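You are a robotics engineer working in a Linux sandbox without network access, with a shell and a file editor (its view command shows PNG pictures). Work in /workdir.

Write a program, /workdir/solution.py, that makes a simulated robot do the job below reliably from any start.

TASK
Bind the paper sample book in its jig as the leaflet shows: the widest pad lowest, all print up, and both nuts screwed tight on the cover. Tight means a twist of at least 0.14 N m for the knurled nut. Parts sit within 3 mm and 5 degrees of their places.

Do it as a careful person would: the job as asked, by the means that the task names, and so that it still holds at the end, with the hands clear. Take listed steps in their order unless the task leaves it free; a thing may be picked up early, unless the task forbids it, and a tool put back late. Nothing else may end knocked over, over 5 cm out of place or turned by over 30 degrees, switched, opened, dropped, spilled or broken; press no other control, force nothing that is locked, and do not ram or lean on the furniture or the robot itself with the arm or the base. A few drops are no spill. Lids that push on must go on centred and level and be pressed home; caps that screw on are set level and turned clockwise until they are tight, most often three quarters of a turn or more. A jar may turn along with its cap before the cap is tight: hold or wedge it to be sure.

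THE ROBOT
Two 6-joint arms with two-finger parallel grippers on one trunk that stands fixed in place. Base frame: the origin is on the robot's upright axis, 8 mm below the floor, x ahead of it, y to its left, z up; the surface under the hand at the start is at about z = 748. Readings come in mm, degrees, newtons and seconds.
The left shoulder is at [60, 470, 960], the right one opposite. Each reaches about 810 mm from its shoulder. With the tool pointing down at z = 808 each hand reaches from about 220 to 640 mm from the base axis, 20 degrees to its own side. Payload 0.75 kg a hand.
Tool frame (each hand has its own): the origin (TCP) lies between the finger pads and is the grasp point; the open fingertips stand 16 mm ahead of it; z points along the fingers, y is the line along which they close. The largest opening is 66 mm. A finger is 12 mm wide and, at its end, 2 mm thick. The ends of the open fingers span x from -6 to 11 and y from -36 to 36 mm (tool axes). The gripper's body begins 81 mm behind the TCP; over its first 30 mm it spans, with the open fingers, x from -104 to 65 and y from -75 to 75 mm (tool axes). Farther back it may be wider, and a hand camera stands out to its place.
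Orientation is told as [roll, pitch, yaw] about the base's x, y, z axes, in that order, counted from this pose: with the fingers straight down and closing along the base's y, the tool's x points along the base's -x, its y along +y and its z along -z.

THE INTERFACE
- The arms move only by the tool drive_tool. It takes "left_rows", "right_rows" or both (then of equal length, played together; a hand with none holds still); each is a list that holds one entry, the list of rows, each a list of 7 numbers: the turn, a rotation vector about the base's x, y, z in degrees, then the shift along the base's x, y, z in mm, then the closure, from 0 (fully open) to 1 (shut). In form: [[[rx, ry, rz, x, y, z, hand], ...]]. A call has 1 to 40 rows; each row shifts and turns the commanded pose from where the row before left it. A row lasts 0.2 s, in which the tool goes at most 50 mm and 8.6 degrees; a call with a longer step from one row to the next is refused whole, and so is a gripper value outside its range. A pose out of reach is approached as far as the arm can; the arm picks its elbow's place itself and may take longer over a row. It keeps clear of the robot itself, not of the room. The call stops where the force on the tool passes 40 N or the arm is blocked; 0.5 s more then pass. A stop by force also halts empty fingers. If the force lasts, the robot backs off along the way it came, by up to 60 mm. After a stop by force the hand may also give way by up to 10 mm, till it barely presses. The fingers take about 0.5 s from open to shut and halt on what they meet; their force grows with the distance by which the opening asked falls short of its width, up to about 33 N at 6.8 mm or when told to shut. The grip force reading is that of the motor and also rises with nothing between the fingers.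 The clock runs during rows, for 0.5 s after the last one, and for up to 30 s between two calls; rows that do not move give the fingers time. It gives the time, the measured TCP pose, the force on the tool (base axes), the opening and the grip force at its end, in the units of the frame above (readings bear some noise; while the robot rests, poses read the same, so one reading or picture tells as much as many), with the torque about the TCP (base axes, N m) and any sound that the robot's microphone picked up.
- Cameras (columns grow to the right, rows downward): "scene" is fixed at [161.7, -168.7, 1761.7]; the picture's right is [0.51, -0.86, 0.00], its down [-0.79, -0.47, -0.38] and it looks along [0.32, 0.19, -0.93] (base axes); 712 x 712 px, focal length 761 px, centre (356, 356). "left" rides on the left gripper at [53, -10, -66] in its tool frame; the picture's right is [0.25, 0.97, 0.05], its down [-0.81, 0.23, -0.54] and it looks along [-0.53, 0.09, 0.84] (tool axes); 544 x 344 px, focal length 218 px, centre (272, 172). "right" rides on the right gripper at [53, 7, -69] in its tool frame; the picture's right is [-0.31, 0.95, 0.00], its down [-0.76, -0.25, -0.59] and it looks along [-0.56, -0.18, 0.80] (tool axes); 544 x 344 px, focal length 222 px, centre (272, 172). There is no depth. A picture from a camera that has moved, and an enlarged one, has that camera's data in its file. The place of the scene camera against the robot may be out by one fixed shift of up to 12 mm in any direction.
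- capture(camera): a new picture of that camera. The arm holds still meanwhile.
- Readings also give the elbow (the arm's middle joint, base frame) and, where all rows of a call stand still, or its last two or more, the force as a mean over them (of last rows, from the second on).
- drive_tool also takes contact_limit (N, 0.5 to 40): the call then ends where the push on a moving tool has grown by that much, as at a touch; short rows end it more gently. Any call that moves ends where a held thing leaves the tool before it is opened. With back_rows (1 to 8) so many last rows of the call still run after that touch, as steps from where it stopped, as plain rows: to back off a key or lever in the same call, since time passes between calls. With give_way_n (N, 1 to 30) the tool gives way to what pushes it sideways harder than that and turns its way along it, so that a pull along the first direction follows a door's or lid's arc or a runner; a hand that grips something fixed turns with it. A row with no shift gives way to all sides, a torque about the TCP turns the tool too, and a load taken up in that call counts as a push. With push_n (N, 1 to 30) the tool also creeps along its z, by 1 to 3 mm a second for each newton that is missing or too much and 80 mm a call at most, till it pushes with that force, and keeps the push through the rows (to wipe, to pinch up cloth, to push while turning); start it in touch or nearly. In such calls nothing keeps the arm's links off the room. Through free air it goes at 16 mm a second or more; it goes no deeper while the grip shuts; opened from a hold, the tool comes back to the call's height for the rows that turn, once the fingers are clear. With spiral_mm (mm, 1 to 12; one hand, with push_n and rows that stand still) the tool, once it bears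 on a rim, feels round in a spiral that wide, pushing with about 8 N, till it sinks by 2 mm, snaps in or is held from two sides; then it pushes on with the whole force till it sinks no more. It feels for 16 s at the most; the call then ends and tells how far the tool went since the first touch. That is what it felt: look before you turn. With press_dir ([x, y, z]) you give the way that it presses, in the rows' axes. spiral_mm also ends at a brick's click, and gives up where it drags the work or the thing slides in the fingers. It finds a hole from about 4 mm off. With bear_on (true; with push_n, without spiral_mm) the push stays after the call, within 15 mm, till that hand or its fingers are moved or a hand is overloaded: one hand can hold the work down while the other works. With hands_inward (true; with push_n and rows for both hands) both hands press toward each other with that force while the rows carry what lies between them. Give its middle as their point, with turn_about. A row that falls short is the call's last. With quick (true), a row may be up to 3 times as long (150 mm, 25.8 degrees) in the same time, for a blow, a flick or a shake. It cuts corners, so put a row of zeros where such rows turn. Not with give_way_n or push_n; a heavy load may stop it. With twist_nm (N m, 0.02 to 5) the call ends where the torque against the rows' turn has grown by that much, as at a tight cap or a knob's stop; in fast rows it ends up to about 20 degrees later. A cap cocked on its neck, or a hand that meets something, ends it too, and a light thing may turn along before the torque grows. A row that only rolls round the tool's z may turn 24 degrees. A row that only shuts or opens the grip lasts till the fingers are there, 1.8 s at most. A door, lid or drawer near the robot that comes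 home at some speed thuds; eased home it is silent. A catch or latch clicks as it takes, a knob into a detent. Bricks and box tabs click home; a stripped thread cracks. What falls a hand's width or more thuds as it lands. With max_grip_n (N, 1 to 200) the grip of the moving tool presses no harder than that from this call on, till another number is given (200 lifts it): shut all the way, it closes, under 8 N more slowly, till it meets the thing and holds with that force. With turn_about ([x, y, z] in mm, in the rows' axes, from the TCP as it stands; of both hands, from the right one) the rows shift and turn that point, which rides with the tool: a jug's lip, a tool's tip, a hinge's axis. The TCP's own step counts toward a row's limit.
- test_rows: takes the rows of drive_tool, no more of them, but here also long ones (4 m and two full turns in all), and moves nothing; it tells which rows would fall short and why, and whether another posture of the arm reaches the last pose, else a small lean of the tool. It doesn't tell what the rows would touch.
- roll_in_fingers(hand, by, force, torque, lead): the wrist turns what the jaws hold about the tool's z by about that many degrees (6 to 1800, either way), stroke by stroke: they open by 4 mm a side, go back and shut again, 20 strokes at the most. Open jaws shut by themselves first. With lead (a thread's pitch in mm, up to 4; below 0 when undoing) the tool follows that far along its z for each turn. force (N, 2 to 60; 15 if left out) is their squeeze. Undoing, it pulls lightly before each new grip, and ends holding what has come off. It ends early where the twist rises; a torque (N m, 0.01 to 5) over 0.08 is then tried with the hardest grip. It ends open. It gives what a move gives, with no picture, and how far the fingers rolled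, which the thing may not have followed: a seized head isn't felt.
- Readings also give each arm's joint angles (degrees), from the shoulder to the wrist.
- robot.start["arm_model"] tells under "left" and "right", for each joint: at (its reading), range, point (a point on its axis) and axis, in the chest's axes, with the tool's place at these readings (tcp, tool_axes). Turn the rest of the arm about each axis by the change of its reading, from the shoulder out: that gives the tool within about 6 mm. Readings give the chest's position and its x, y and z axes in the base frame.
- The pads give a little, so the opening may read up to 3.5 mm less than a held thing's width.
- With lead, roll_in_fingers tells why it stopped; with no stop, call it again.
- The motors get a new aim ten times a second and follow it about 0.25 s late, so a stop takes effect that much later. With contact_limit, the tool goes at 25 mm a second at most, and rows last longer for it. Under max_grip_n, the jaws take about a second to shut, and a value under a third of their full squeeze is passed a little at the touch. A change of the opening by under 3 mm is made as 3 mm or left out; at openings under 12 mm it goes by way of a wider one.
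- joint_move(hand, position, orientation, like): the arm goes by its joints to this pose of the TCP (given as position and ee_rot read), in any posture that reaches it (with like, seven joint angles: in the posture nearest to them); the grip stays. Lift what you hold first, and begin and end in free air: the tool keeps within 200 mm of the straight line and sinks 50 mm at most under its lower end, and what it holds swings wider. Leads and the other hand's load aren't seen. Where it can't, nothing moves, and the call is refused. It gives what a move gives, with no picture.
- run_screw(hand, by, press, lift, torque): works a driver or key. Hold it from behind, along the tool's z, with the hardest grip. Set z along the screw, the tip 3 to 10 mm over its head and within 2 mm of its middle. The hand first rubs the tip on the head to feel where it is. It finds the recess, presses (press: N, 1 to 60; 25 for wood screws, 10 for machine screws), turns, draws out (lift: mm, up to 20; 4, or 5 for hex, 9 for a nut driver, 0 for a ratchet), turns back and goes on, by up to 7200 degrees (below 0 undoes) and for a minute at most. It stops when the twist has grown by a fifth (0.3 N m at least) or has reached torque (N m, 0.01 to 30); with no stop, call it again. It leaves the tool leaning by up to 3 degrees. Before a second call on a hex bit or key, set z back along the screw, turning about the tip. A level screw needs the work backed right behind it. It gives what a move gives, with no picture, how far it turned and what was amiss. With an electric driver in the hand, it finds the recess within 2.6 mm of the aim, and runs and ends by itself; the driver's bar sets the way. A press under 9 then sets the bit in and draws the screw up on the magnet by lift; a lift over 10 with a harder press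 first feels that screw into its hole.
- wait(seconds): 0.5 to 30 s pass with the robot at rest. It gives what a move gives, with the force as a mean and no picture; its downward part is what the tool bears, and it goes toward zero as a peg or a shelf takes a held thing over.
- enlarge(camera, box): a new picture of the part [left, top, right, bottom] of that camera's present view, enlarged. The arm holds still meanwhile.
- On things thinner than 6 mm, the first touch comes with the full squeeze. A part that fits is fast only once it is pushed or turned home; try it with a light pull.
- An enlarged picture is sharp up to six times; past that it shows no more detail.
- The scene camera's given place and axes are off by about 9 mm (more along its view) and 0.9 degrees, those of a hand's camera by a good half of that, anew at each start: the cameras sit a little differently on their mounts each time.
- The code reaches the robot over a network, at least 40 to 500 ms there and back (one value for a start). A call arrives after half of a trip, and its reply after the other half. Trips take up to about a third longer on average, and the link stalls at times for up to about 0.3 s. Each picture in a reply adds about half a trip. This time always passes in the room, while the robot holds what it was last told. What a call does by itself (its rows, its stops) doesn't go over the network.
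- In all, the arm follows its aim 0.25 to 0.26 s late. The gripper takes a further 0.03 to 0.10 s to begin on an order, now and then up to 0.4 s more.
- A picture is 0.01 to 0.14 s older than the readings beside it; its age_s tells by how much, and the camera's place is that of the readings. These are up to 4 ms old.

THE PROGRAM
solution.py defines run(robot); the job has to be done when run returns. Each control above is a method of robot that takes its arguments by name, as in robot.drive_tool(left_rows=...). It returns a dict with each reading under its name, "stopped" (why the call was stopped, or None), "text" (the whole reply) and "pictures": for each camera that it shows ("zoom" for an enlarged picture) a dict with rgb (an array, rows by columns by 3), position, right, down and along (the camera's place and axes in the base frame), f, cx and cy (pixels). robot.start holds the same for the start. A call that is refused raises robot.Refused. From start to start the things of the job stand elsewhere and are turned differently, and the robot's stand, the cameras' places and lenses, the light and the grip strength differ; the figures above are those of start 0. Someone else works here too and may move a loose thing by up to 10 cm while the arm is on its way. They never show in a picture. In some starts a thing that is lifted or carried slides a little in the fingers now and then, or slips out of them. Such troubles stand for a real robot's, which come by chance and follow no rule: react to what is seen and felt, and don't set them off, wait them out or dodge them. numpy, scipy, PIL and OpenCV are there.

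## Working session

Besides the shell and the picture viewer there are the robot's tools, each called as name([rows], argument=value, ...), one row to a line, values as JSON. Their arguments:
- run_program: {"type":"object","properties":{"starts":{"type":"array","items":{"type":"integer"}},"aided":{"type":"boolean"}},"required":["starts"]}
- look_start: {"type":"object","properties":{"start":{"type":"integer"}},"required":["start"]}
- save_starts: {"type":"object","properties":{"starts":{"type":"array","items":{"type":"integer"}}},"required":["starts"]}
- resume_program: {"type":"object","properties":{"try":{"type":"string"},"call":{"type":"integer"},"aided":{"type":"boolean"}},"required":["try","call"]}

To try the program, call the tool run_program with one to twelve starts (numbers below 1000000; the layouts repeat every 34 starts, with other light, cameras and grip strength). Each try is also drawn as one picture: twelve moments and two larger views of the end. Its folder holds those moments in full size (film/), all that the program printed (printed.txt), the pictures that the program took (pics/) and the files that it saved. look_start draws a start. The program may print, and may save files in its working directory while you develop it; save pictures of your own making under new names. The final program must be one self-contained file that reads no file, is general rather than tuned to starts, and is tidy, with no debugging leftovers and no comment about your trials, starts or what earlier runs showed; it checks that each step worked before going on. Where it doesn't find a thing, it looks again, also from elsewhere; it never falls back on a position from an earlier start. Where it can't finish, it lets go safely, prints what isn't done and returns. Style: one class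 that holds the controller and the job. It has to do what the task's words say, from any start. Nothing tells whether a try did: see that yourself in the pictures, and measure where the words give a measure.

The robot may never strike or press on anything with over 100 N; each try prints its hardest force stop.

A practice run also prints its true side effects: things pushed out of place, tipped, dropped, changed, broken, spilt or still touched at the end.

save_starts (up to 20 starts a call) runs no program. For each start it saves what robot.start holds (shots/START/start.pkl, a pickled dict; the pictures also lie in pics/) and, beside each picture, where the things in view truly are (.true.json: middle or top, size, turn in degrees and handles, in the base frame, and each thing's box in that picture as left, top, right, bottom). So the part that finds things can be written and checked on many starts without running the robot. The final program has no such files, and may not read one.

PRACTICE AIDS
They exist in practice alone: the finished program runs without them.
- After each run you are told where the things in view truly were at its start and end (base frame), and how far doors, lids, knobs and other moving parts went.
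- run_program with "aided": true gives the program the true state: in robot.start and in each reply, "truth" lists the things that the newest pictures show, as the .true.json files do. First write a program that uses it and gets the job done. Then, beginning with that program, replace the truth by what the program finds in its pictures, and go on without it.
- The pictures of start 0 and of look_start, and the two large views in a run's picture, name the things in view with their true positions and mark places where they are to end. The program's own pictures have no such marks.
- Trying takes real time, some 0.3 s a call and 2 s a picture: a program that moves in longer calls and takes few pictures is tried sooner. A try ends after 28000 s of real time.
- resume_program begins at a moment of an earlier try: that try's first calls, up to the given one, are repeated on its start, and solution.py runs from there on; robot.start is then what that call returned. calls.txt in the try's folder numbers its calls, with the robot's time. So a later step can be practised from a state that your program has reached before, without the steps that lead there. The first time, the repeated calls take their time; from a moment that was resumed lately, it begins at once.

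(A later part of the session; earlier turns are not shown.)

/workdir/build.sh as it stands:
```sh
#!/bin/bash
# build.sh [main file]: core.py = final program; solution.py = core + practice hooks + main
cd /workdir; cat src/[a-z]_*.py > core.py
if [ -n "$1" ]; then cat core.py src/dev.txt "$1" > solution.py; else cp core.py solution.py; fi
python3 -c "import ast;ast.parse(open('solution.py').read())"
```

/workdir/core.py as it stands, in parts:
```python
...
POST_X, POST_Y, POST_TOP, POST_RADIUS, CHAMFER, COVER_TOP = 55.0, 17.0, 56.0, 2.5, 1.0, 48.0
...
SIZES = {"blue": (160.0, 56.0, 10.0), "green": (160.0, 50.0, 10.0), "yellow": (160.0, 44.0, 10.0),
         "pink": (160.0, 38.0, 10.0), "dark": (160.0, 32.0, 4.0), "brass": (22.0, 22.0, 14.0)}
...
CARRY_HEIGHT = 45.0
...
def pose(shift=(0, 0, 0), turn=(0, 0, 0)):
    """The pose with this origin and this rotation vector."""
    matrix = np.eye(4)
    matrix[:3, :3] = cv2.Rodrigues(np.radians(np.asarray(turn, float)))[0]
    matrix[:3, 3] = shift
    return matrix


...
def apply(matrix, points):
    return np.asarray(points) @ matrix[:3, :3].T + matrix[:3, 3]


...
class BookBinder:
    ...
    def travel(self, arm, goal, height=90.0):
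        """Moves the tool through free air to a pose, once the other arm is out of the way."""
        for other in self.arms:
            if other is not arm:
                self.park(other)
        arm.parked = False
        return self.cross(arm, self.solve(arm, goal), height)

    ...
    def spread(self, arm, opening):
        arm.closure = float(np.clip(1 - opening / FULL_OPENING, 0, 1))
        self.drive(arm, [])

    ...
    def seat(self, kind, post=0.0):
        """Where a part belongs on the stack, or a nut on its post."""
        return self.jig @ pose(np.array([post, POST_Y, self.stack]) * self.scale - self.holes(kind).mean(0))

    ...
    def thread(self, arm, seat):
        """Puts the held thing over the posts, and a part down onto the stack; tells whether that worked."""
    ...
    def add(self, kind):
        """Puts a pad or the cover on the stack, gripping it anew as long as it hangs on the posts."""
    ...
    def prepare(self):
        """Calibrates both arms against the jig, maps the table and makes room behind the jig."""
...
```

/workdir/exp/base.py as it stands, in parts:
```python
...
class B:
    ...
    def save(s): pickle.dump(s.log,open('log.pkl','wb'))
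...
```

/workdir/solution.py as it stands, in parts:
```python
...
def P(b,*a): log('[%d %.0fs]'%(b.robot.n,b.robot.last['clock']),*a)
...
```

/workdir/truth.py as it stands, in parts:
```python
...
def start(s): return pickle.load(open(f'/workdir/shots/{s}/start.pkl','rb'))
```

run_program(starts=[7,31,306], aided=true)

```text
start 7: the program ran to its end; ended at 700 s after 370 calls; force stops 0; side effects: none; picture: runs/052_start7/film.png
truly, at the start (base frame, mm): sample pad middle [342.0, 39.0, 744.0], turned 61.0 degrees; sample pad middle [392.0, 264.0, 757.0], turned 99.0 degrees; sample pad middle [641.0, 364.0, 744.0], turned -81.0 degrees; sample pad middle [439.0, -324.0, 753.0], turned -138.0 degrees; front cover middle [546.0, -44.0, 741.0], turned 77.0 degrees; knurled nut middle [391.0, 6.0, 746.0], turned 143.0 degrees; knurled nut middle [606.0, -271.0, 746.0], turned 52.0 degrees; paper rest middle [448.0, 324.0, 745.0], turned -88.0 degrees; back board middle [462.0, 41.0, 774.0], turned -91.0 degrees; paper rest middle [429.0, -216.0, 745.0], turned -125.0 degrees; leaflet middle [722.0, 27.0, 873.0], turned -92.0 degrees
truly, at the end (base frame, mm): sample pad middle [325.0, 149.0, 744.0], turned 89.0 degrees; sample pad middle [392.0, 264.0, 757.0], turned 99.0 degrees; sample pad middle [641.0, 364.0, 744.0], turned -81.0 degrees; sample pad middle [345.0, -28.0, 744.0], turned -91.0 degrees; front cover middle [545.0, -325.0, 741.0], turned 119.0 degrees; knurled nut middle [391.0, 6.0, 746.0], turned 143.0 degrees; knurled nut middle [606.0, -271.0, 746.0], turned 52.0 degrees; dinosaur skull middle [444.0, -568.0, 766.0], turned -119.0 degrees; horn piece middle [399.0, -650.0, 771.0], turned -119.0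 degrees; neck frill middle [476.0, -626.0, 782.0], turned -119.0 degrees; small leg frame middle [524.0, -653.0, 795.0], turned -119.0 degrees; paper rest middle [448.0, 324.0, 745.0], turned -88.0 degrees; leg holder middle [500.0, -639.0, 746.0], turned -119.0 degrees; large leg frame middle [573.0, -679.0, 800.0], turned -119.0 degrees

start 31: the program ran to its end; ended at 955 s after 517 calls; force stops 0; side effects: none; picture: runs/052_start31/film.png
truly, at the start (base frame, mm): sample pad middle [662.0, -430.0, 748.0], turned 34.0 degrees; sample pad middle [298.0, 213.0, 759.0], turned 93.0 degrees; sample pad middle [550.0, 114.0, 757.0], turned 98.0 degrees; sample pad middle [429.0, -281.0, 758.0], turned -168.0 degrees; front cover middle [432.0, 238.0, 756.0], turned 117.0 degrees; knurled nut middle [348.0, -116.0, 750.0], turned -39.0 degrees; knurled nut middle [534.0, -94.0, 750.0], turned -143.0 degrees; paper rest middle [408.0, 163.0, 749.0], turned -86.0 degrees; back board middle [431.0, -88.0, 779.0], turned -93.0 degrees; paper rest middle [407.0, -351.0, 749.0], turned -84.0 degrees; leaflet middle [685.0, -101.0, 878.0], turned -93.0 degrees
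truly, at the end (base frame, mm): sample pad middle [316.0, -174.0, 748.0], turned -63.0 degrees; sample pad middle [298.0, 213.0, 759.0], turned 93.0 degrees; sample pad middle [550.0, 114.0, 757.0], turned 98.0 degrees; sample pad middle [615.0, -403.0, 748.0], turned 27.0 degrees; front cover middle [498.0, 298.0, 745.0], turned 27.0 degrees; knurled nut middle [495.0, -327.0, 750.0], turned 79.0 degrees; rocket fin middle [321.0, 633.0, 770.0], turned -97.0 degrees; large leg frame middle [452.0, -671.0, 808.0], turned -46.0 degrees; small leg frame middle [410.0, -712.0, 802.0], turned -46.0 degrees; fin holder middle [297.0, 636.0, 749.0], turned -97.0 degrees; paper rest middle [407.0, -351.0, 749.0], turned -84.0 degrees; neck frill middle [368.0, -754.0, 788.0], turned -46.0 degrees; dinosaur skull middle [300.0, -768.0, 772.0], turned -46.0 degrees; leg holder middle [389.0, -733.0, 751.0], turned -46.0 degrees

start 306: the program ran to its end; ended at 765 s after 404 calls; force stops 0; side effects: none; picture: runs/052_start306/film.png
truly, at the start (base frame, mm): sample pad middle [497.0, -214.0, 753.0], turned 90.0 degrees; sample pad middle [338.0, 320.0, 764.0], turned 91.0 degrees; sample pad middle [687.0, 237.0, 753.0], turned -22.0 degrees; sample pad middle [299.0, -234.0, 761.0], turned 44.0 degrees; front cover middle [323.0, 0.0, 750.0], turned -59.0 degrees; knurled nut middle [586.0, -353.0, 755.0], turned 63.0 degrees; knurled nut middle [524.0, -75.0, 755.0], turned 2.0 degrees; paper rest middle [453.0, 254.0, 754.0], turned -87.0 degrees; paper rest middle [352.0, -262.0, 754.0], turned -96.0 degrees; back board middle [440.0, -24.0, 782.0], turned -96.0 degrees; leaflet middle [693.0, -48.0, 890.0], turned -96.0 degrees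; rocket fin middle [428.0, 577.0, 778.0], turned -135.0 degrees
truly, at the end (base frame, mm): sample pad middle [500.0, -378.0, 753.0], turned 115.0 degrees; sample pad middle [338.0, 320.0, 764.0], turned 91.0 degrees; sample pad middle [687.0, 237.0, 753.0], turned -22.0 degrees; sample pad middle [477.0, -228.0, 753.0], turned -126.0 degrees; front cover middle [338.0, -53.0, 750.0], turned -96.0 degrees; knurled nut middle [586.0, -353.0, 755.0], turned 63.0 degrees; knurled nut middle [539.0, -352.0, 755.0], turned 116.0 degrees; small leg frame middle [410.0, -647.0, 812.0], turned -68.0 degrees; large leg frame middle [469.0, -623.0, 818.0], turned -68.0 degrees; neck frill middle [351.0, -672.0, 797.0], turned -68.0 degrees; dinosaur skull middle [277.0, -659.0, 779.0], turned -68.0 degrees; leg holder middle [380.0, -660.0, 757.0], turned -68.0 degrees; horn piece middle [317.0, -757.0, 785.0], turned -68.0 degrees; paper rest middle [352.0, -262.0, 754.0], turned -96.0 degrees
```

```bash
cd /workdir && for d in runs/052_*; do echo == $d; grep -E 'HANDED|TRUE|!!|Error|DRAWN|PICK.*False' $d/log.txt | cut -c1-130; done
```

```text
== runs/052_start306
[151 324s] HANDED True [ 0.16 -0.25  0.59 -0.01  0.27 -0.06]
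[168 356s] TRUE -1 [(52.0, 180), (47.0, 8), (41.0, 0), (35.0, 7), (30.0, 0)]
[195 397s] HANDED True [-0.46  0.48  0.93  0.94  0.2   0.4 ]
[212 428s] TRUE 1 [(52.0, 0), (47.0, 8), (41.0, 0), (35.0, 7), (30.0, 0)]
[244 477s] HANDED True [ 0.49 -0.19  0.2   0.93  1.15  0.08]
[262 509s] TRUE -1 [(52.0, 0), (47.0, 8), (41.0, 0), (35.0, 179), (30.0, 0)]
[289 549s] HANDED True [ 0.2   0.15 -0.28  2.32 -0.77  0.14]
[307 585s] TRUE 1 [(52.0, 0), (47.0, 8), (41.0, 0), (35.0, 0), (30.0, 0)]
[340 646s] HANDED True [ 0.17  0.16  0.34  0.89 -0.3  -0.6 ]
[358 681s] TRUE -1 [(52.0, 0), (47.0, 8), (41.0, 0), (35.0, 0), (30.0, 180)]
[385 726s] HANDED True [-0.63 -0.02  0.72  0.14 -0.27  0.62]
[403 759s] TRUE 1 [(52.0, 0), (47.0, 8), (41.0, 0), (35.0, 0), (30.0, 0)]
== runs/052_start31
[139 293s] DRAWN blue
[174 356s] HANDED True [ 0.71  0.35 -0.05  1.31  0.58 -0.44]
[192 390s] TRUE -1 [(55.0, 180), (49.0, 0), (44.0, 28), (38.0, 23), (32.0, 8)]
[219 430s] HANDED True [0.05 0.28 0.47 0.14 0.24 0.01]
[237 462s] TRUE 1 [(55.0, 0), (49.0, 0), (44.0, 28), (38.0, 23), (32.0, 8)]
[331 628s] HANDED True [-0.05  0.13  1.75 -0.18  0.33  0.27]
[350 661s] TRUE -1 [(55.0, 0), (49.0, 0), (44.0, 28), (38.0, 180), (32.0, 8)]
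[378 710s] HANDED True [ 1.19 -0.07  0.46  0.96 -0.04 -0.47]
[397 747s] TRUE 1 [(55.0, 0), (49.0, 0), (44.0, 28), (38.0, 0), (32.0, 8)]
[452 834s] HANDED True [-0.83 -0.13  0.86 -0.09  0.25  0.05]
[471 868s] TRUE -1 [(55.0, 0), (49.0, 0), (44.0, 27), (38.0, 0), (32.0, 180)]
[499 916s] HANDED True [0.65 0.21 1.44 0.09 0.   0.34]
[516 949s] TRUE 1 [(55.0, 0), (49.0, 0), (44.0, 27), (38.0, 0), (32.0, 0)]
== runs/052_start7
[113 234s] HANDED True [ 0.86  0.14  1.71  0.19 -0.33 -0.18]
[131 267s] TRUE -1 [(54.0, 180), (48.0, 0), (42.0, 0), (37.0, 7), (31.0, 0)]
[158 309s] HANDED True [-1.63  0.19  0.88  0.09  0.25  0.06]
[176 344s] TRUE 1 [(54.0, 0), (48.0, 0), (42.0, 0), (37.0, 7), (31.0, 0)]
[209 403s] HANDED True [-0.41 -0.09  1.16 -0.25 -0.21  0.34]
[228 439s] TRUE -1 [(54.0, 0), (48.0, 0), (42.0, 0), (37.0, 180), (31.0, 0)]
[255 488s] HANDED True [ 0.45  0.37  0.87 -0.09  0.24  0.6 ]
[273 523s] TRUE 1 [(54.0, 0), (48.0, 0), (42.0, 0), (37.0, 0), (31.0, 0)]
[307 586s] HANDED True [ 1.41 -0.45  0.24  1.13  0.23 -0.78]
[326 620s] TRUE -1 [(54.0, 0), (48.0, 0), (42.0, 0), (37.0, 0), (31.0, 180)]
[352 662s] HANDED True [ 0.1   0.18  1.02  0.17 -0.26 -0.05]
[369 694s] TRUE 1 [(54.0, 0), (48.0, 0), (42.0, 0), (37.0, 0), (31.0, 0)]
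```

```bash
cd /workdir && rm -rf src_052 && cp -r src src_052; awk -F'[][ ]' '$2>236 && $2<310' runs/052_start31/log.txt | grep -E '^\[' | cut -c1-110 | head -12
cat > exp/m83.py <<'E'
def main(b):
    rng=np.random.default_rng(int(abs(b.robot.start['left_position'][0])*100)); done=set(); thread=b.thread
    def th(arm,seat):
        kind=arm.held.kind
        if kind in done: return thread(arm,seat)
        done.add(kind); shift=np.r_[rng.uniform(-110,110),rng.uniform(-45,45),POST_TOP-b.stack+rng.uniform(24,50)]
        b.travel(arm,seat@pose(shift,Z*rng.uniform(-20,20))@inv(arm.held.pose),CARRY_HEIGHT); b.spread(arm,66); b.spread(arm,0)
        r=b.robot.capture(camera=arm.name); Image.fromarray(np.asarray(r['pictures'][arm.name]['rgb'],np.uint8)).save('drop%04d_%s.png'%(b.robot.n,kind))
        P(b,'DROP',kind,shift.round(),[(apply(inv(b.jig),t['centre']).round(),t['yaw']+90,t['tilt']) for t in r['truth'] if t['name'] in('sample pad','front cover') and abs(t['size'][1]-SIZES[kind][1]*b.scale)<2])
        return False
    b.thread=th
    b.prepare()
    for kind in list(SIZES)[:5]: b.add(kind)
    print('all on')
E
./build.sh exp/m83.py
```

```text
[237 462s]   fit 219 measure share 1.00 hits 204 moved [ 0.97  0.97 -5.47  0.07  0.18  2.55]
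[237 462s]   fit 220 measure share 1.00 hits 204 moved [ 0.97  0.97 -5.47  0.07  0.18  2.55]
[237 462s]   fit 221 measure share 1.00 hits 204 moved [ 0.97  0.97 -5.47  0.07  0.18  2.55]
[237 462s]   fit 222 measure share 1.00 hits 204 moved [ 0.97  0.97 -5.47  0.07  0.18  2.55]
[237 462s]   fit 223 measure share 0.72 hits 204 moved [-0. -0. -0.  0.  0.  0.]
[237 462s]   fit 224 measure share 0.99 hits 281 moved [ 0.   -0.   -0.02  0.01  0.02 -0.01]
[237 462s] FLIP blue (array([ 320.71, -173.53,  740.94]), np.float64(1.0))
[237 462s] TRUE 1 [(55.0, 0), (49.0, 0), (44.0, 28), (38.0, 23), (32.0, 8)]
[242 469s]   fit 225 measure share 0.61 hits 117 moved [ 1.26 -0.74  0.81 -5.61  2.07  1.9 ]
[242 469s]   fit 226 measure share 0.61 hits 118 moved [ 1.34 -0.77  0.85 -5.64  2.12  1.93]
[242 469s]   fit 227 measure share 0.61 hits 118 moved [ 1.33 -0.77  0.85 -5.65  2.12  1.93]
[242 469s]   fit 228 measure share 0.61 hits 118 moved [ 1.29 -0.76  0.85 -5.63  2.1   1.92]
```

run_program(starts=[2,4,5,6,10,12,19,23], aided=true)

```text
start 2: the program ran to its end; ended at 1222 s after 777 calls; force stops 0; side effects: none; picture: runs/053_start2/film.png
truly, at the start (base frame, mm): sample pad middle [537.0, -62.0, 748.0], turned 91.0 degrees; sample pad middle [348.0, 102.0, 752.0], turned -2.0 degrees; sample pad middle [521.0, 130.0, 760.0], turned 136.0 degrees; sample pad middle [537.0, -332.0, 748.0], turned 10.0 degrees; front cover middle [400.0, 305.0, 745.0], turned 143.0 degrees; knurled nut middle [286.0, -11.0, 750.0], turned 45.0 degrees; knurled nut middle [346.0, -421.0, 750.0], turned -142.0 degrees; back board middle [438.0, -33.0, 778.0], turned -95.0 degrees; paper rest middle [351.0, -271.0, 749.0], turned -95.0 degrees; paper rest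 middle [468.0, 249.0, 749.0], turned 57.0 degrees
truly, at the end (base frame, mm): sample pad middle [439.0, -33.0, 760.0], turned -95.0 degrees; sample pad middle [441.0, -33.0, 769.0], turned -95.0 degrees; sample pad middle [445.0, -34.0, 779.0], turned -96.0 degrees; sample pad middle [448.0, -34.0, 789.0], turned -95.0 degrees; front cover middle [450.0, -35.0, 796.0], turned -95.0 degrees; knurled nut middle [286.0, -11.0, 750.0], turned 45.0 degrees; knurled nut middle [346.0, -421.0, 750.0], turned -142.0 degrees; back board middle [439.0, -33.0, 778.0], turned -95.0 degrees; paper rest middle [351.0, -271.0, 749.0], turned -95.0 degrees; leaflet middle [690.0, -57.0, 874.0], turned -95.0 degrees; paper rest middle [468.0, 249.0, 749.0], turned 57.0 degrees; dinosaur skull middle [296.0, -680.0, 773.0], turned -109.0 degrees; neck frill middle [341.0, -736.0, 789.0], turned -109.0 degrees; small leg frame middle [398.0, -755.0, 804.0], turned -109.0 degrees; large leg frame middle [455.0, -775.0, 809.0], turned -109.0 degrees; horn piece middle [264.0, -775.0, 778.0], turned -109.0 degrees
A move of the left arm fell short: out of reach.
all on

start 4: the program ran to its end; ended at 1715 s after 911 calls; force stops 0; side effects: none; picture: runs/053_start4/film.png
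truly, at the start (base frame, mm): sample pad middle [506.0, -236.0, 737.0], turned -80.0 degrees; sample pad middle [259.0, 258.0, 749.0], turned -89.0 degrees; sample pad middle [518.0, 303.0, 745.0], turned -87.0 degrees; sample pad middle [302.0, -180.0, 737.0], turned -19.0 degrees; front cover middle [390.0, 260.0, 746.0], turned 98.0 degrees; knurled nut middle [249.0, 47.0, 739.0], turned -15.0 degrees; knurled nut middle [289.0, -19.0, 739.0], turned -79.0 degrees; paper rest middle [385.0, 260.0, 738.0], turned -82.0 degrees; back board middle [409.0, -25.0, 766.0], turned -88.0 degrees; paper rest middle [346.0, -313.0, 738.0], turned -69.0 degrees; leaflet middle [662.0, -14.0, 872.0], turned -88.0 degrees
truly, at the end (base frame, mm): sample pad middle [408.0, -25.0, 748.0], turned -87.0 degrees; sample pad middle [411.0, -25.0, 758.0], turned -87.0 degrees; sample pad middle [413.0, -24.0, 767.0], turned -87.0 degrees; sample pad middle [416.0, -24.0, 776.0], turned -87.0 degrees; front cover middle [419.0, -25.0, 783.0], turned -87.0 degrees; knurled nut middle [249.0, 47.0, 739.0], turned -15.0 degrees; knurled nut middle [289.0, -19.0, 739.0], turned -79.0 degrees; back board middle [408.0, -25.0, 766.0], turned -87.0 degrees; leaflet middle [662.0, -14.0, 872.0], turned -88.0 degrees; paper rest middle [385.0, 260.0, 738.0], turned -82.0 degrees; small leg frame middle [400.0, -675.0, 792.0], turned -87.0 degrees; neck frill middle [341.0, -678.0, 778.0], turned -87.0 degrees; dinosaur skull middle [280.0, -645.0, 762.0], turned -87.0 degrees; large leg frame middle [458.0, -671.0, 797.0], turned -87.0 degrees; paper rest middle [346.0, -313.0, 738.0], turned -69.0 degrees; leg holder middle [370.0, -677.0, 740.0], turned -87.0 degrees
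A move of the left arm fell short: out of reach.
all on

start 5: the program ran to its end; ended at 1575 s after 895 calls; force stops 0; side effects: none; picture: runs/053_start5/film.png
truly, at the start (base frame, mm): sample pad middle [485.0, -271.0, 761.0], turned -140.0 degrees; sample pad middle [392.0, 320.0, 761.0], turned 86.0 degrees; sample pad middle [522.0, 293.0, 758.0], turned -159.0 degrees; sample pad middle [370.0, 100.0, 749.0], turned 79.0 degrees; front cover middle [552.0, 157.0, 750.0], turned 92.0 degrees; knurled nut middle [292.0, -151.0, 751.0], turned 17.0 degrees; knurled nut middle [491.0, -81.0, 751.0], turned -35.0 degrees; back board middle [482.0, 94.0, 780.0], turned -92.0 degrees; paper rest middle [488.0, -209.0, 750.0], turned -116.0 degrees; paper rest middle [475.0, 376.0, 750.0], turned -94.0 degrees
truly, at the end (base frame, mm): sample pad middle [482.0, 94.0, 761.0], turned -92.0 degrees; sample pad middle [485.0, 94.0, 771.0], turned -92.0 degrees; sample pad middle [487.0, 95.0, 780.0], turned -92.0 degrees; sample pad middle [491.0, 95.0, 790.0], turned -92.0 degrees; front cover middle [486.0, -4.0, 786.0], turned -75.0 degrees; knurled nut middle [292.0, -151.0, 751.0], turned 17.0 degrees; knurled nut middle [491.0, -83.0, 751.0], turned -39.0 degrees; back board middle [482.0, 95.0, 779.0], turned -92.0 degrees; paper rest middle [488.0, -209.0, 750.0], turned -116.0 degrees; leaflet middle [738.0, 67.0, 878.0], turned -91.0 degrees; paper rest middle [475.0, 376.0, 750.0], turned -94.0 degrees; rocket fin middle [388.0, 739.0, 774.0], turned -138.0 degrees; rocket fin middle [353.0, 778.0, 774.0], turned -138.0 degrees
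EXC RuntimeError('the front cover was not found')

start 6: the program ran to its end; ended at 1987 s after 1200 calls; force stops 0; side effects: sb yellow is still touched; picture: runs/053_start6/film.png
truly, at the start (base frame, mm): sample pad middle [304.0, -300.0, 762.0], turned 124.0 degrees; sample pad middle [482.0, 256.0, 763.0], turned 113.0 degrees; sample pad middle [564.0, 335.0, 753.0], turned -128.0 degrees; sample pad middle [290.0, -116.0, 762.0], turned 83.0 degrees; front cover middle [401.0, -247.0, 761.0], turned 79.0 degrees; knurled nut middle [541.0, -84.0, 755.0], turned 92.0 degrees; back board middle [443.0, 0.0, 783.0], turned -97.0 degrees; paper rest middle [434.0, 307.0, 754.0], turned -106.0 degrees; paper rest middle [393.0, -285.0, 754.0], turned -98.0 degrees; leaflet middle [686.0, -32.0, 882.0], turned -97.0 degrees
truly, at the end (base frame, mm): sample pad middle [436.0, -30.0, 768.0], turned -94.0 degrees; sample pad middle [439.0, -30.0, 778.0], turned -94.0 degrees; sample pad middle [451.0, -2.0, 842.0], turned -97.0 degrees; sample pad middle [290.0, -116.0, 762.0], turned 83.0 degrees; front cover middle [401.0, -247.0, 761.0], turned 79.0 degrees; knurled nut middle [300.0, -67.0, 755.0], turned -177.0 degrees; knurled nut middle [468.0, -199.0, 755.0], turned 19.0 degrees; back board middle [436.0, -29.0, 787.0], turned -94.0 degrees; leaflet middle [686.0, -32.0, 882.0], turned -97.0 degrees; paper rest middle [434.0, 308.0, 754.0], turned -106.0 degrees; paper rest middle [393.0, -285.0, 754.0], turned -98.0 degrees; small leg frame middle [391.0, -708.0, 809.0], turned -87.0 degrees; large leg frame middle [451.0, -705.0, 814.0], turned -87.0 degrees; dinosaur skull middle [268.0, -676.0, 778.0], turned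 -87.0 degrees; neck frill middle [330.0, -711.0, 794.0], turned -87.0 degrees; leg holder middle [360.0, -710.0, 756.0], turned -87.0 degrees
A move of the right arm fell short: stopped in row 6 (right hand): the held thing left the tool; the commanded pose is now the measured one.
A move of the left arm fell short: stopped in row 7 (left hand): the held thing left the tool; the commanded pose is now the measured one.
A move of the left arm fell short: stopped in row 7 (left hand): the held thing left the tool; the commanded pose is now the measured one.
EXC RuntimeError('there is no place for the yellow pad')

start 10: the program ran to its end; ended at 1541 s after 742 calls; force stops 0; side effects: none; picture: runs/053_start10/film.png
truly, at the start (base frame, mm): sample pad middle [353.0, -139.0, 759.0], turned 140.0 degrees; sample pad middle [288.0, 369.0, 759.0], turned -84.0 degrees; sample pad middle [579.0, 381.0, 753.0], turned 12.0 degrees; sample pad middle [302.0, 59.0, 747.0], turned -88.0 degrees; front cover middle [391.0, 360.0, 754.0], turned 47.0 degrees; knurled nut middle [484.0, -80.0, 749.0], turned -127.0 degrees; knurled nut middle [536.0, 87.0, 749.0], turned 111.0 degrees; back board middle [408.0, 75.0, 776.0], turned -87.0 degrees; paper rest middle [400.0, 316.0, 748.0], turned -106.0 degrees; paper rest middle [360.0, -185.0, 749.0], turned -92.0 degrees; leaflet middle [672.0, 74.0, 872.0], turned -88.0 degrees; rocket fin middle [229.0, 702.0, 773.0], turned -93.0 degrees; rocket fin middle [175.0, 705.0, 773.0], turned -93.0 degrees
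truly, at the end (base frame, mm): sample pad middle [408.0, 75.0, 759.0], turned -87.0 degrees; sample pad middle [410.0, 76.0, 768.0], turned -87.0 degrees; sample pad middle [413.0, 76.0, 777.0], turned -87.0 degrees; sample pad middle [415.0, 76.0, 787.0], turned -87.0 degrees; front cover middle [419.0, 75.0, 793.0], turned -87.0 degrees; knurled nut middle [484.0, -80.0, 749.0], turned -127.0 degrees; knurled nut middle [536.0, 87.0, 749.0], turned 111.0 degrees; back board middle [408.0, 75.0, 776.0], turned -87.0 degrees; leaflet middle [672.0, 74.0, 872.0], turned -88.0 degrees; paper rest middle [400.0, 316.0, 748.0], turned -106.0 degrees; horn piece middle [344.0, -592.0, 776.0], turned -142.0 degrees; paper rest middle [360.0, -185.0, 749.0], turned -92.0 degrees; neck frill middle [428.0, -602.0, 788.0], turned -142.0 degrees; dinosaur skull middle [421.0, -533.0, 771.0], turned -142.0 degrees; small leg frame middle [463.0, -648.0, 802.0], turned -142.0 degrees; large leg frame middle [499.0, -694.0, 807.0], turned -142.0 degrees
A move of the left arm fell short: stopped in row 6 (left hand): the held thing left the tool; the commanded pose is now the measured one.
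all on

start 12: the program ran to its end; ended at 181 s after 82 calls; force stops 0; side effects: none; picture: runs/053_start12/film.png
truly, at the start (base frame, mm): sample pad middle [417.0, -226.0, 761.0], turned -143.0 degrees; sample pad middle [405.0, 231.0, 762.0], turned -50.0 degrees; sample pad middle [597.0, 209.0, 763.0], turned 94.0 degrees; sample pad middle [592.0, -164.0, 751.0], turned 82.0 degrees; front cover middle [368.0, 53.0, 748.0], turned 98.0 degrees; knurled nut middle [422.0, -106.0, 753.0], turned 133.0 degrees; knurled nut middle [422.0, 27.0, 753.0], turned 79.0 degrees; back board middle [510.0, 10.0, 782.0], turned -92.0 degrees; paper rest middle [503.0, 282.0, 752.0], turned -100.0 degrees; paper rest middle [455.0, -290.0, 752.0], turned -117.0 degrees
truly, at the end (base frame, mm): sample pad middle [417.0, -226.0, 761.0], turned -143.0 degrees; sample pad middle [405.0, 231.0, 762.0], turned -50.0 degrees; sample pad middle [597.0, 209.0, 763.0], turned 94.0 degrees; sample pad middle [592.0, -164.0, 751.0], turned 82.0 degrees; front cover middle [368.0, 53.0, 748.0], turned 98.0 degrees; knurled nut middle [422.0, -106.0, 753.0], turned 133.0 degrees; knurled nut middle [422.0, 27.0, 753.0], turned 79.0 degrees; paper rest middle [503.0, 282.0, 752.0], turned -100.0 degrees; dinosaur skull middle [405.0, -554.0, 777.0], turned -107.0 degrees; neck frill middle [453.0, -610.0, 794.0], turned -107.0 degrees; horn piece middle [374.0, -653.0, 782.0], turned -107.0 degrees; rocket fin middle [488.0, 646.0, 776.0], turned -130.0 degrees; small leg frame middle [512.0, -629.0, 809.0], turned -107.0 degrees; rocket fin middle [447.0, 680.0, 776.0], turned -130.0 degrees; leg holder middle [482.0, -619.0, 755.0], turned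 -107.0 degrees; large leg frame middle [572.0, -647.0, 815.0], turned -107.0 degrees
EXC AttributeError("'NoneType' object has no attribute 'pose'")

start 19: the program ran to its end; ended at 1340 s after 807 calls; force stops 0; side effects: none; picture: runs/053_start19/film.png
truly, at the start (base frame, mm): sample pad middle [443.0, -136.0, 760.0], turned 2.0 degrees; sample pad middle [343.0, 328.0, 752.0], turned -59.0 degrees; sample pad middle [508.0, 294.0, 762.0], turned -156.0 degrees; sample pad middle [482.0, -320.0, 760.0], turned -75.0 degrees; front cover middle [360.0, 51.0, 749.0], turned 104.0 degrees; knurled nut middle [558.0, -262.0, 754.0], turned -126.0 degrees; knurled nut middle [584.0, -129.0, 754.0], turned 171.0 degrees; paper rest middle [439.0, -215.0, 753.0], turned -88.0 degrees; back board middle [494.0, 32.0, 783.0], turned -88.0 degrees; paper rest middle [478.0, 266.0, 753.0], turned -103.0 degrees; dinosaur skull middle [399.0, -579.0, 775.0], turned -92.0 degrees
truly, at the end (base frame, mm): sample pad middle [495.0, 31.0, 764.0], turned -88.0 degrees; sample pad middle [498.0, 32.0, 774.0], turned -88.0 degrees; sample pad middle [502.0, 31.0, 784.0], turned -88.0 degrees; sample pad middle [593.0, -85.0, 766.0], turned -178.0 degrees; front cover middle [360.0, 51.0, 749.0], turned 104.0 degrees; knurled nut middle [558.0, -262.0, 754.0], turned -126.0 degrees; knurled nut middle [584.0, -129.0, 754.0], turned 171.0 degrees; back board middle [495.0, 31.0, 783.0], turned -88.0 degrees; paper rest middle [439.0, -215.0, 753.0], turned -88.0 degrees; leaflet middle [759.0, 77.0, 881.0], turned -86.0 degrees; paper rest middle [479.0, 269.0, 753.0], turned -103.0 degrees; rocket fin middle [284.0, 685.0, 774.0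], turned -88.0 degrees; rocket fin middle [334.0, 687.0, 774.0], turned -88.0 degrees; rocket fin middle [235.0, 683.0, 774.0], turned -88.0 degrees; rocket fin middle [384.0, 689.0, 774.0], turned -88.0 degrees; fin holder middle [309.0, 686.0, 753.0], turned -88.0 degrees
A move of the left arm fell short: stopped in row 7 (left hand): the held thing left the tool; the commanded pose is now the measured one.
EXC RuntimeError('the pink pad was not found')

start 23: the program ran to its end; ended at 1000 s after 524 calls; force stops 1, the hardest at 40 N; side effects: none; picture: runs/053_start23/film.png
truly, at the start (base frame, mm): sample pad middle [371.0, -169.0, 752.0], turned 3.0 degrees; sample pad middle [332.0, 324.0, 760.0], turned 126.0 degrees; sample pad middle [353.0, 51.0, 749.0], turned -51.0 degrees; sample pad middle [556.0, -152.0, 749.0], turned -109.0 degrees; front cover middle [412.0, 392.0, 757.0], turned 129.0 degrees; knurled nut middle [319.0, -18.0, 751.0], turned -114.0 degrees; knurled nut middle [585.0, 135.0, 751.0], turned -121.0 degrees; paper rest middle [422.0, 334.0, 750.0], turned -71.0 degrees; back board middle [468.0, 37.0, 778.0], turned -87.0 degrees; paper rest middle [412.0, -195.0, 750.0], turned -91.0 degrees
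truly, at the end (base frame, mm): sample pad middle [468.0, 37.0, 760.0], turned -87.0 degrees; sample pad middle [472.0, 37.0, 770.0], turned -87.0 degrees; sample pad middle [537.0, 49.0, 765.0], turned -97.0 degrees; sample pad middle [556.0, -152.0, 749.0], turned -109.0 degrees; front cover middle [412.0, 392.0, 757.0], turned 129.0 degrees; knurled nut middle [319.0, -18.0, 751.0], turned -114.0 degrees; knurled nut middle [585.0, 135.0, 751.0], turned -121.0 degrees; back board middle [468.0, 37.0, 778.0], turned -87.0 degrees; leaflet middle [721.0, 51.0, 887.0], turned -87.0 degrees; paper rest middle [412.0, -195.0, 750.0], turned -91.0 degrees; paper rest middle [422.0, 334.0, 750.0], turned -71.0 degrees; dinosaur skull middle [426.0, -658.0, 776.0], turned -47.0 degrees; small leg frame middle [548.0, -599.0, 809.0], turned -47.0 degrees; neck frill middle [501.0, -643.0, 794.0], turned -47.0 degrees; large leg frame middle [595.0, -554.0, 815.0], turned -47.0 degrees; leg holder middle [525.0, -621.0, 753.0], turned -47.0 degrees
A move of the left arm fell short: stopped in row 3 (left hand): the force on the tool passed its limit at 40 N (the readings are from after the stop); the commanded pose is now the measured one.
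EXC RuntimeError('the yellow pad was not found')
```

```bash
cd /workdir; for d in runs/053_*; do echo == $d; grep -E 'DROP|Error' $d/log.txt | grep -v raise | cut -c1-130; done; python3 summ.py 053
```

```text
== runs/053_start10
HookError AttributeError("Can't get local object 'main.<locals>.th'")
[105 271s] DROP blue [ 26. -25.  93.] [(array([ 27., -19.,  10.]), 6.0, 0)]
HookError AttributeError("Can't get local object 'main.<locals>.th'")
[218 474s] DROP green [-3. 14. 91.] [(array([-6., 79.,  2.]), 4.0, 171)]
HookError AttributeError("Can't get local object 'main.<locals>.th'")
[383 828s] DROP yellow [-88.  29.  63.] [(array([-90.,  53.,  10.]), 10.0, 16)]
HookError AttributeError("Can't get local object 'main.<locals>.th'")
[545 1134s] DROP pink [ 92. -26.  64.] [(array([ 64., -54.,   3.]), 4.0, 14)]
HookError AttributeError("Can't get local object 'main.<locals>.th'")
[652 1357s] DROP dark [84. -7. 43.] [(array([109., -14.,   8.]), 32.0, 25)]
HookError AttributeError("Can't get local object 'main.<locals>.th'")
== runs/053_start12
AttributeError: 'NoneType' object has no attribute 'pose'
== runs/053_start19
HookError AttributeError("Can't get local object 'main.<locals>.th'")
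[136 268s] DROP blue [ 20. -21. 100.] [(array([ 18., -25.,  14.]), -6.0, 0)]
HookError AttributeError("Can't get local object 'main.<locals>.th'")
[322 554s] DROP green [-83. -32.  82.] [(array([-94., -59.,   7.]), -6.0, 18)]
HookError AttributeError("Can't get local object 'main.<locals>.th'")
[462 755s] DROP yellow [-100.   -8.   82.] [(array([-93., -23.,  34.]), 38.0, 26)]
HookError AttributeError("Can't get local object 'main.<locals>.th'")
[616 992s] DROP pink [65. 41. 56.] [(array([62., 53.,  7.]), 2.0, 24)]
RuntimeError: the pink pad was not found
== runs/053_start2
HookError AttributeError("Can't get local object 'main.<locals>.th'")
[136 268s] DROP blue [ -5. -34. 101.] [(array([ -5., -34.,  11.]), -22.0, 0)]
HookError AttributeError("Can't get local object 'main.<locals>.th'")
[240 401s] DROP green [109. -25.  68.] [(array([ 60., -67.,   3.]), -16.0, 8)]
HookError AttributeError("Can't get local object 'main.<locals>.th'")
[387 629s] DROP yellow [-65.  36.  81.] [(array([-46.,  89.,  -2.]), -15.0, 180)]
HookError AttributeError("Can't get local object 'main.<locals>.th'")
[545 875s] DROP pink [16. 27. 47.] [(array([29., 71.,  2.]), -5.0, 13)]
HookError AttributeError("Can't get local object 'main.<locals>.th'")
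[661 1050s] DROP dark [-92. -40.  57.] [(array([-99., -53.,   2.]), -28.0, 9)]
HookError AttributeError("Can't get local object 'main.<locals>.th'")
== runs/053_start23
HookError AttributeError("Can't get local object 'main.<locals>.th'")
[106 244s] DROP blue [-83. -25.  98.] [(array([-61., -53.,  10.]), 3.0, 14)]
HookError AttributeError("Can't get local object 'main.<locals>.th'")
[228 447s] DROP green [-70. -17.  90.] [(array([-96., -54.,   6.]), -3.0, 19)]
HookError AttributeError("Can't get local object 'main.<locals>.th'")
[344 647s] DROP yellow [-9. 14. 81.] [(array([-6., 72., -1.]), 3.0, 180)]
RuntimeError: the yellow pad was not found
== runs/053_start4
HookError AttributeError("Can't get local object 'main.<locals>.th'")
[105 244s] DROP blue [100.  -0.  91.] [(array([92., -3.,  9.]), 19.0, 8)]
HookError AttributeError("Can't get local object 'main.<locals>.th'")
[282 575s] DROP green [ 3. 23. 71.] []
HookError AttributeError("Can't get local object 'main.<locals>.th'")
[462 907s] DROP yellow [67. 10. 62.] [(array([  6., -64.,   2.]), 3.0, 12)]
HookError AttributeError("Can't get local object 'main.<locals>.th'")
[576 1102s] DROP pink [-71.  14.  57.] [(array([-93.,  64.,   1.]), 17.0, 167)]
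HookError AttributeError("Can't get local object 'main.<locals>.th'")
[729 1388s] DROP dark [ 34. -14.  55.] [(array([ 28., -61.,  -1.]), 1.0, 164)]
HookError AttributeError("Can't get local object 'main.<locals>.th'")
== runs/053_start5
HookError AttributeError("Can't get local object 'main.<locals>.th'")
[135 284s] DROP blue [ 89. -36.  90.] [(array([ 89., -38.,  12.]), -22.0, 9)]
HookError AttributeError("Can't get local object 'main.<locals>.th'")
[316 578s] DROP green [-26.  -1.  67.] [(array([-29.,  -8.,  20.]), 12.0, 0)]
HookError AttributeError("Can't get local object 'main.<locals>.th'")
[430 755s] DROP yellow [104.  29.  75.] [(array([ 86., -12.,  27.]), 16.0, 21)]
HookError AttributeError("Can't get local object 'main.<locals>.th'")
[549 952s] DROP pink [10. 27. 55.] [(array([10., 45., 30.]), 14.0, 24)]
HookError AttributeError("Can't get local object 'main.<locals>.th'")
[700 1187s] DROP dark [82. 17. 57.] [(array([94.,  6., 35.]), 10.0, 30)]
RuntimeError: the front cover was not found
== runs/053_start6
HookError AttributeError("Can't get local object 'main.<locals>.th'")
[168 385s] DROP blue [-61.  23.  87.] [(array([ -2., -39.,  11.]), -3.0, 19)]
HookError AttributeError("Can't get local object 'main.<locals>.th'")
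[355 692s] DROP green [-13. -22.  73.] [(array([-10., -73.,  -1.]), -5.0, 0)]
HookError AttributeError("Can't get local object 'main.<locals>.th'")
[470 896s] DROP yellow [29. 28. 70.] [(array([-42.,  64.,   6.]), -7.0, 19)]
RuntimeError: there is no place for the yellow pad
2 HookError AttributeError("Can't get local object 'main.<loca | bl r15* | bl r5 NOSEAT@145 | bl r20 e16 s26 HookError AttributeError("Can't get local object 'main.<loca | gr l-15 !!243 NOSEAT@249 SURVEY@270 | gr r5 e16 s16 HookError AttributeError("Can't get local object 'main.<loca | ye l-10* | ye l25 NOSEAT@396 SURVEY@417 ASIDE@449 FLIP@467 | ye l25 e19 s12 HookError AttributeError("Can't get local object 'main.<loca | pi r5 NOSEAT@554 SURVEY@578 | pi r20 e16 s15 HookError AttributeError("Can't get local object 'main.<loca | da l25 NOSEAT@670 SURVEY@706 | da l20 e14 s0 e11 s0 e13 s4 HookError AttributeError("Can't get local object 'main.<loca [777 1221s] en
4 HookError AttributeError("Can't get local object 'main.<loca | bl r10 NOSEAT@114 SURVEY@186 | bl r10 e19 s19 HookError AttributeError("Can't get local object 'main.<loca | gr l10 NOSEAT@313 SURVEY@334 ASIDE@367 FLIP@384 | gr l15 e16 s17 HookError AttributeError("Can't get local object 'main.<loca | ye l20 !!459 NOSEAT@471 SURVEY@492 | ye r5 e17 s16 HookError AttributeError("Can't get local object 'main.<loca | pi r20 NOSEAT@585 SURVEY@606 ASIDE@638 FLIP@655 | pi r20 e19 s9 HookError AttributeError("Can't get local object 'main.<loca | da l25 NOSEAT@738 SURVEY@793 ASIDE@825 FLIP@844 | da l20 e21 s0 e16 s5 HookError AttributeError("Can't get local object 'main.<loca [911 1713s] en
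5 HookError AttributeError("Can't get local object 'main.<loca | bl r15* | bl l20 !!133 NOSEAT@144 SURVEY@220 | bl l30 e21 s18 HookError AttributeError("Can't get local object 'main.<loca | gr l10 NOSEAT@325 SURVEY@346 | gr l10 e16 s16 HookError AttributeError("Can't get local object 'main.<loca | ye l5 NOSEAT@439 SURVEY@466 | ye l30 e15 s10 HookError AttributeError("Can't get local object 'main.<loca | pi l15 NOSEAT@558 SURVEY@579 | pi l35 e18 s19 HookError AttributeError("Can't get local object 'main.<loca | da l10* | da l15 NOSEAT@709 SURVEY@762 SURVEY@838     raise RuntimeError(f"the {NAMES[kind]} was not found") RuntimeError: the front cover was not found [895 1575s] en
6 | br r20 ASIDE@102 HookError AttributeError("Can't get local object 'main.<loca | bl r5 !!143 MISS@146 | bl r5 NOSEAT@177 | bl l20 e21 s0 e14 s0 e16 s0 e14 s18 HookError AttributeError("Can't get local object 'main.<loca | gr l20 NOSEAT@364 SURVEY@385 | gr l15 e14 s20 HookError AttributeError("Can't get local object 'main.<loca | ye l15 NOSEAT@479 SURVEY@506 | ye l35 !!525 MISS@528 | ye l30 MISS@536 | ye l30 !!555 MISS@558 | ye l30 e20 s0 e13 s0 e14 s0 e22 s0 e20 s0 e20 s0 e18 s12 NOSEAT@726 | ye l10 e15 s0 e15 s0 e3 LOST@781 ASIDE@781 | ye l15 e19 s0 e10 s0 e16 s0 e17 s0 e15 s0 e12 s0 e17 s0 e14 s0 e13 s0 e15 s0 e13 s0 e13 s0 e1 LOST@987 ASIDE@987 | ye l15 e15 s0 e12 s0 e12 s0 e14 s0 e14 s0 e13 s0 e20 s0 e15 s0 e18 s0 e20 s0 e16 s0 e13 s0 e1 LOST@1200 ASIDE@1200     raise RuntimeError(f"there is no place for the {NAMES[ki RuntimeError: there is no place for the yellow pad [1200 1986s] e
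10 HookError AttributeError("Can't get local object 'main.<loca | bl r20 !!103 NOSEAT@114 | bl l5 e19 s22 HookError AttributeError("Can't get local object 'main.<loca | gr l10 NOSEAT@227 SURVEY@248 ASIDE@282 FLIP@300 | gr r-20 e19 s17 HookError AttributeError("Can't get local object 'main.<loca | ye l10 NOSEAT@392 SURVEY@413 | ye l10 !!432 MISS@435 | ye l15 e17 s35 HookError AttributeError("Can't get local object 'main.<loca | pi l5 NOSEAT@554 SURVEY@575 | pi l15 e17 s7 HookError AttributeError("Can't get local object 'main.<loca | da l20 NOSEAT@661 | da l25 e20 s12 HookError AttributeError("Can't get local object 'main.<loca [742 1539s] en
12 AttributeError: 'NoneType' object has no attribute 'pose' [82 181s] end 
19 HookError AttributeError("Can't get local object 'main.<loca | bl r5* | bl r25 NOSEAT@145 SURVEY@227 | bl r25 e17 s25 HookError AttributeError("Can't get local object 'main.<loca | gr l10 NOSEAT@331 SURVEY@352 | gr l5 !!372 MISS@375 | gr l5 e16 s19 HookError AttributeError("Can't get local object 'main.<loca | ye l20 NOSEAT@471 SURVEY@492 | ye l20* | ye l15 e15 s25 HookError AttributeError("Can't get local object 'main.<loca | pi r-30 !!614 NOSEAT@625 SURVEY@646 | pi l-35 DRAWN@670 SURVEY@730 SURVEY@779     raise RuntimeError(f"the {NAMES[kind]} was not found") RuntimeError: the pink pad was not found [807 1340s] en
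23 HookError AttributeError("Can't get local object 'main.<loca | bl r25 NOSEAT@115 | bl l0 e15 s21 HookError AttributeError("Can't get local object 'main.<loca | gr l15 NOSEAT@237 SURVEY@258 | gr l5 e15 s18 HookError AttributeError("Can't get local object 'main.<loca | ye l-10 NOSEAT@353 SURVEY@374 !!395 DRAWN@398 FLIP@413 SURVEY@461 SURVEY@497     raise RuntimeError(f"the {NAMES[kind]} was not found") RuntimeError: the yellow pad was not found [524 999s] end
```

```bash
cd /workdir && ls && ls src && wc -l src/* && cat build.sh && ls runs | tail -30
```

```text
L
build.sh
core.py
ed.py
eng.py
exp
mont.py
pics
plot.py
rec.py
replay.py
runs
shots
solution.py
src
src_037
src_040
src_044
src_047
src_049
src_050
src_052
start0
summ.py
tools_truth.py
tr.py
truth.py
a_head.py
b_arm.py
c_see.py
d_fit.py
dev.txt
e_cal.py
f_pick.py
g_bind.py
h_job.py
   155 src/a_head.py
   259 src/b_arm.py
   201 src/c_see.py
    88 src/d_fit.py
   144 src/dev.txt
   177 src/e_cal.py
   429 src/f_pick.py
   293 src/g_bind.py
    42 src/h_job.py
  1788 total
#!/bin/bash
# build.sh [main file]: core.py = final program; solution.py = core + practice hooks + main
cd /workdir; cat src/[a-z]_*.py > core.py
if [ -n "$1" ]; then cat core.py src/dev.txt "$1" > solution.py; else cp core.py solution.py; fi
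python3 -c "import ast;ast.parse(open('solution.py').read())"
049_start223
049_start224
049_start225
049_start226
049_start227
050_start300
050_start301
050_start302
050_start303
050_start304
050_start305
050_start306
050_start307
050_start308
050_start309
050_start310
050_start311
051_start31
051_start7
052_start306
052_start31
052_start7
053_start10
053_start12
053_start19
053_start2
053_start23
053_start4
053_start5
053_start6
```

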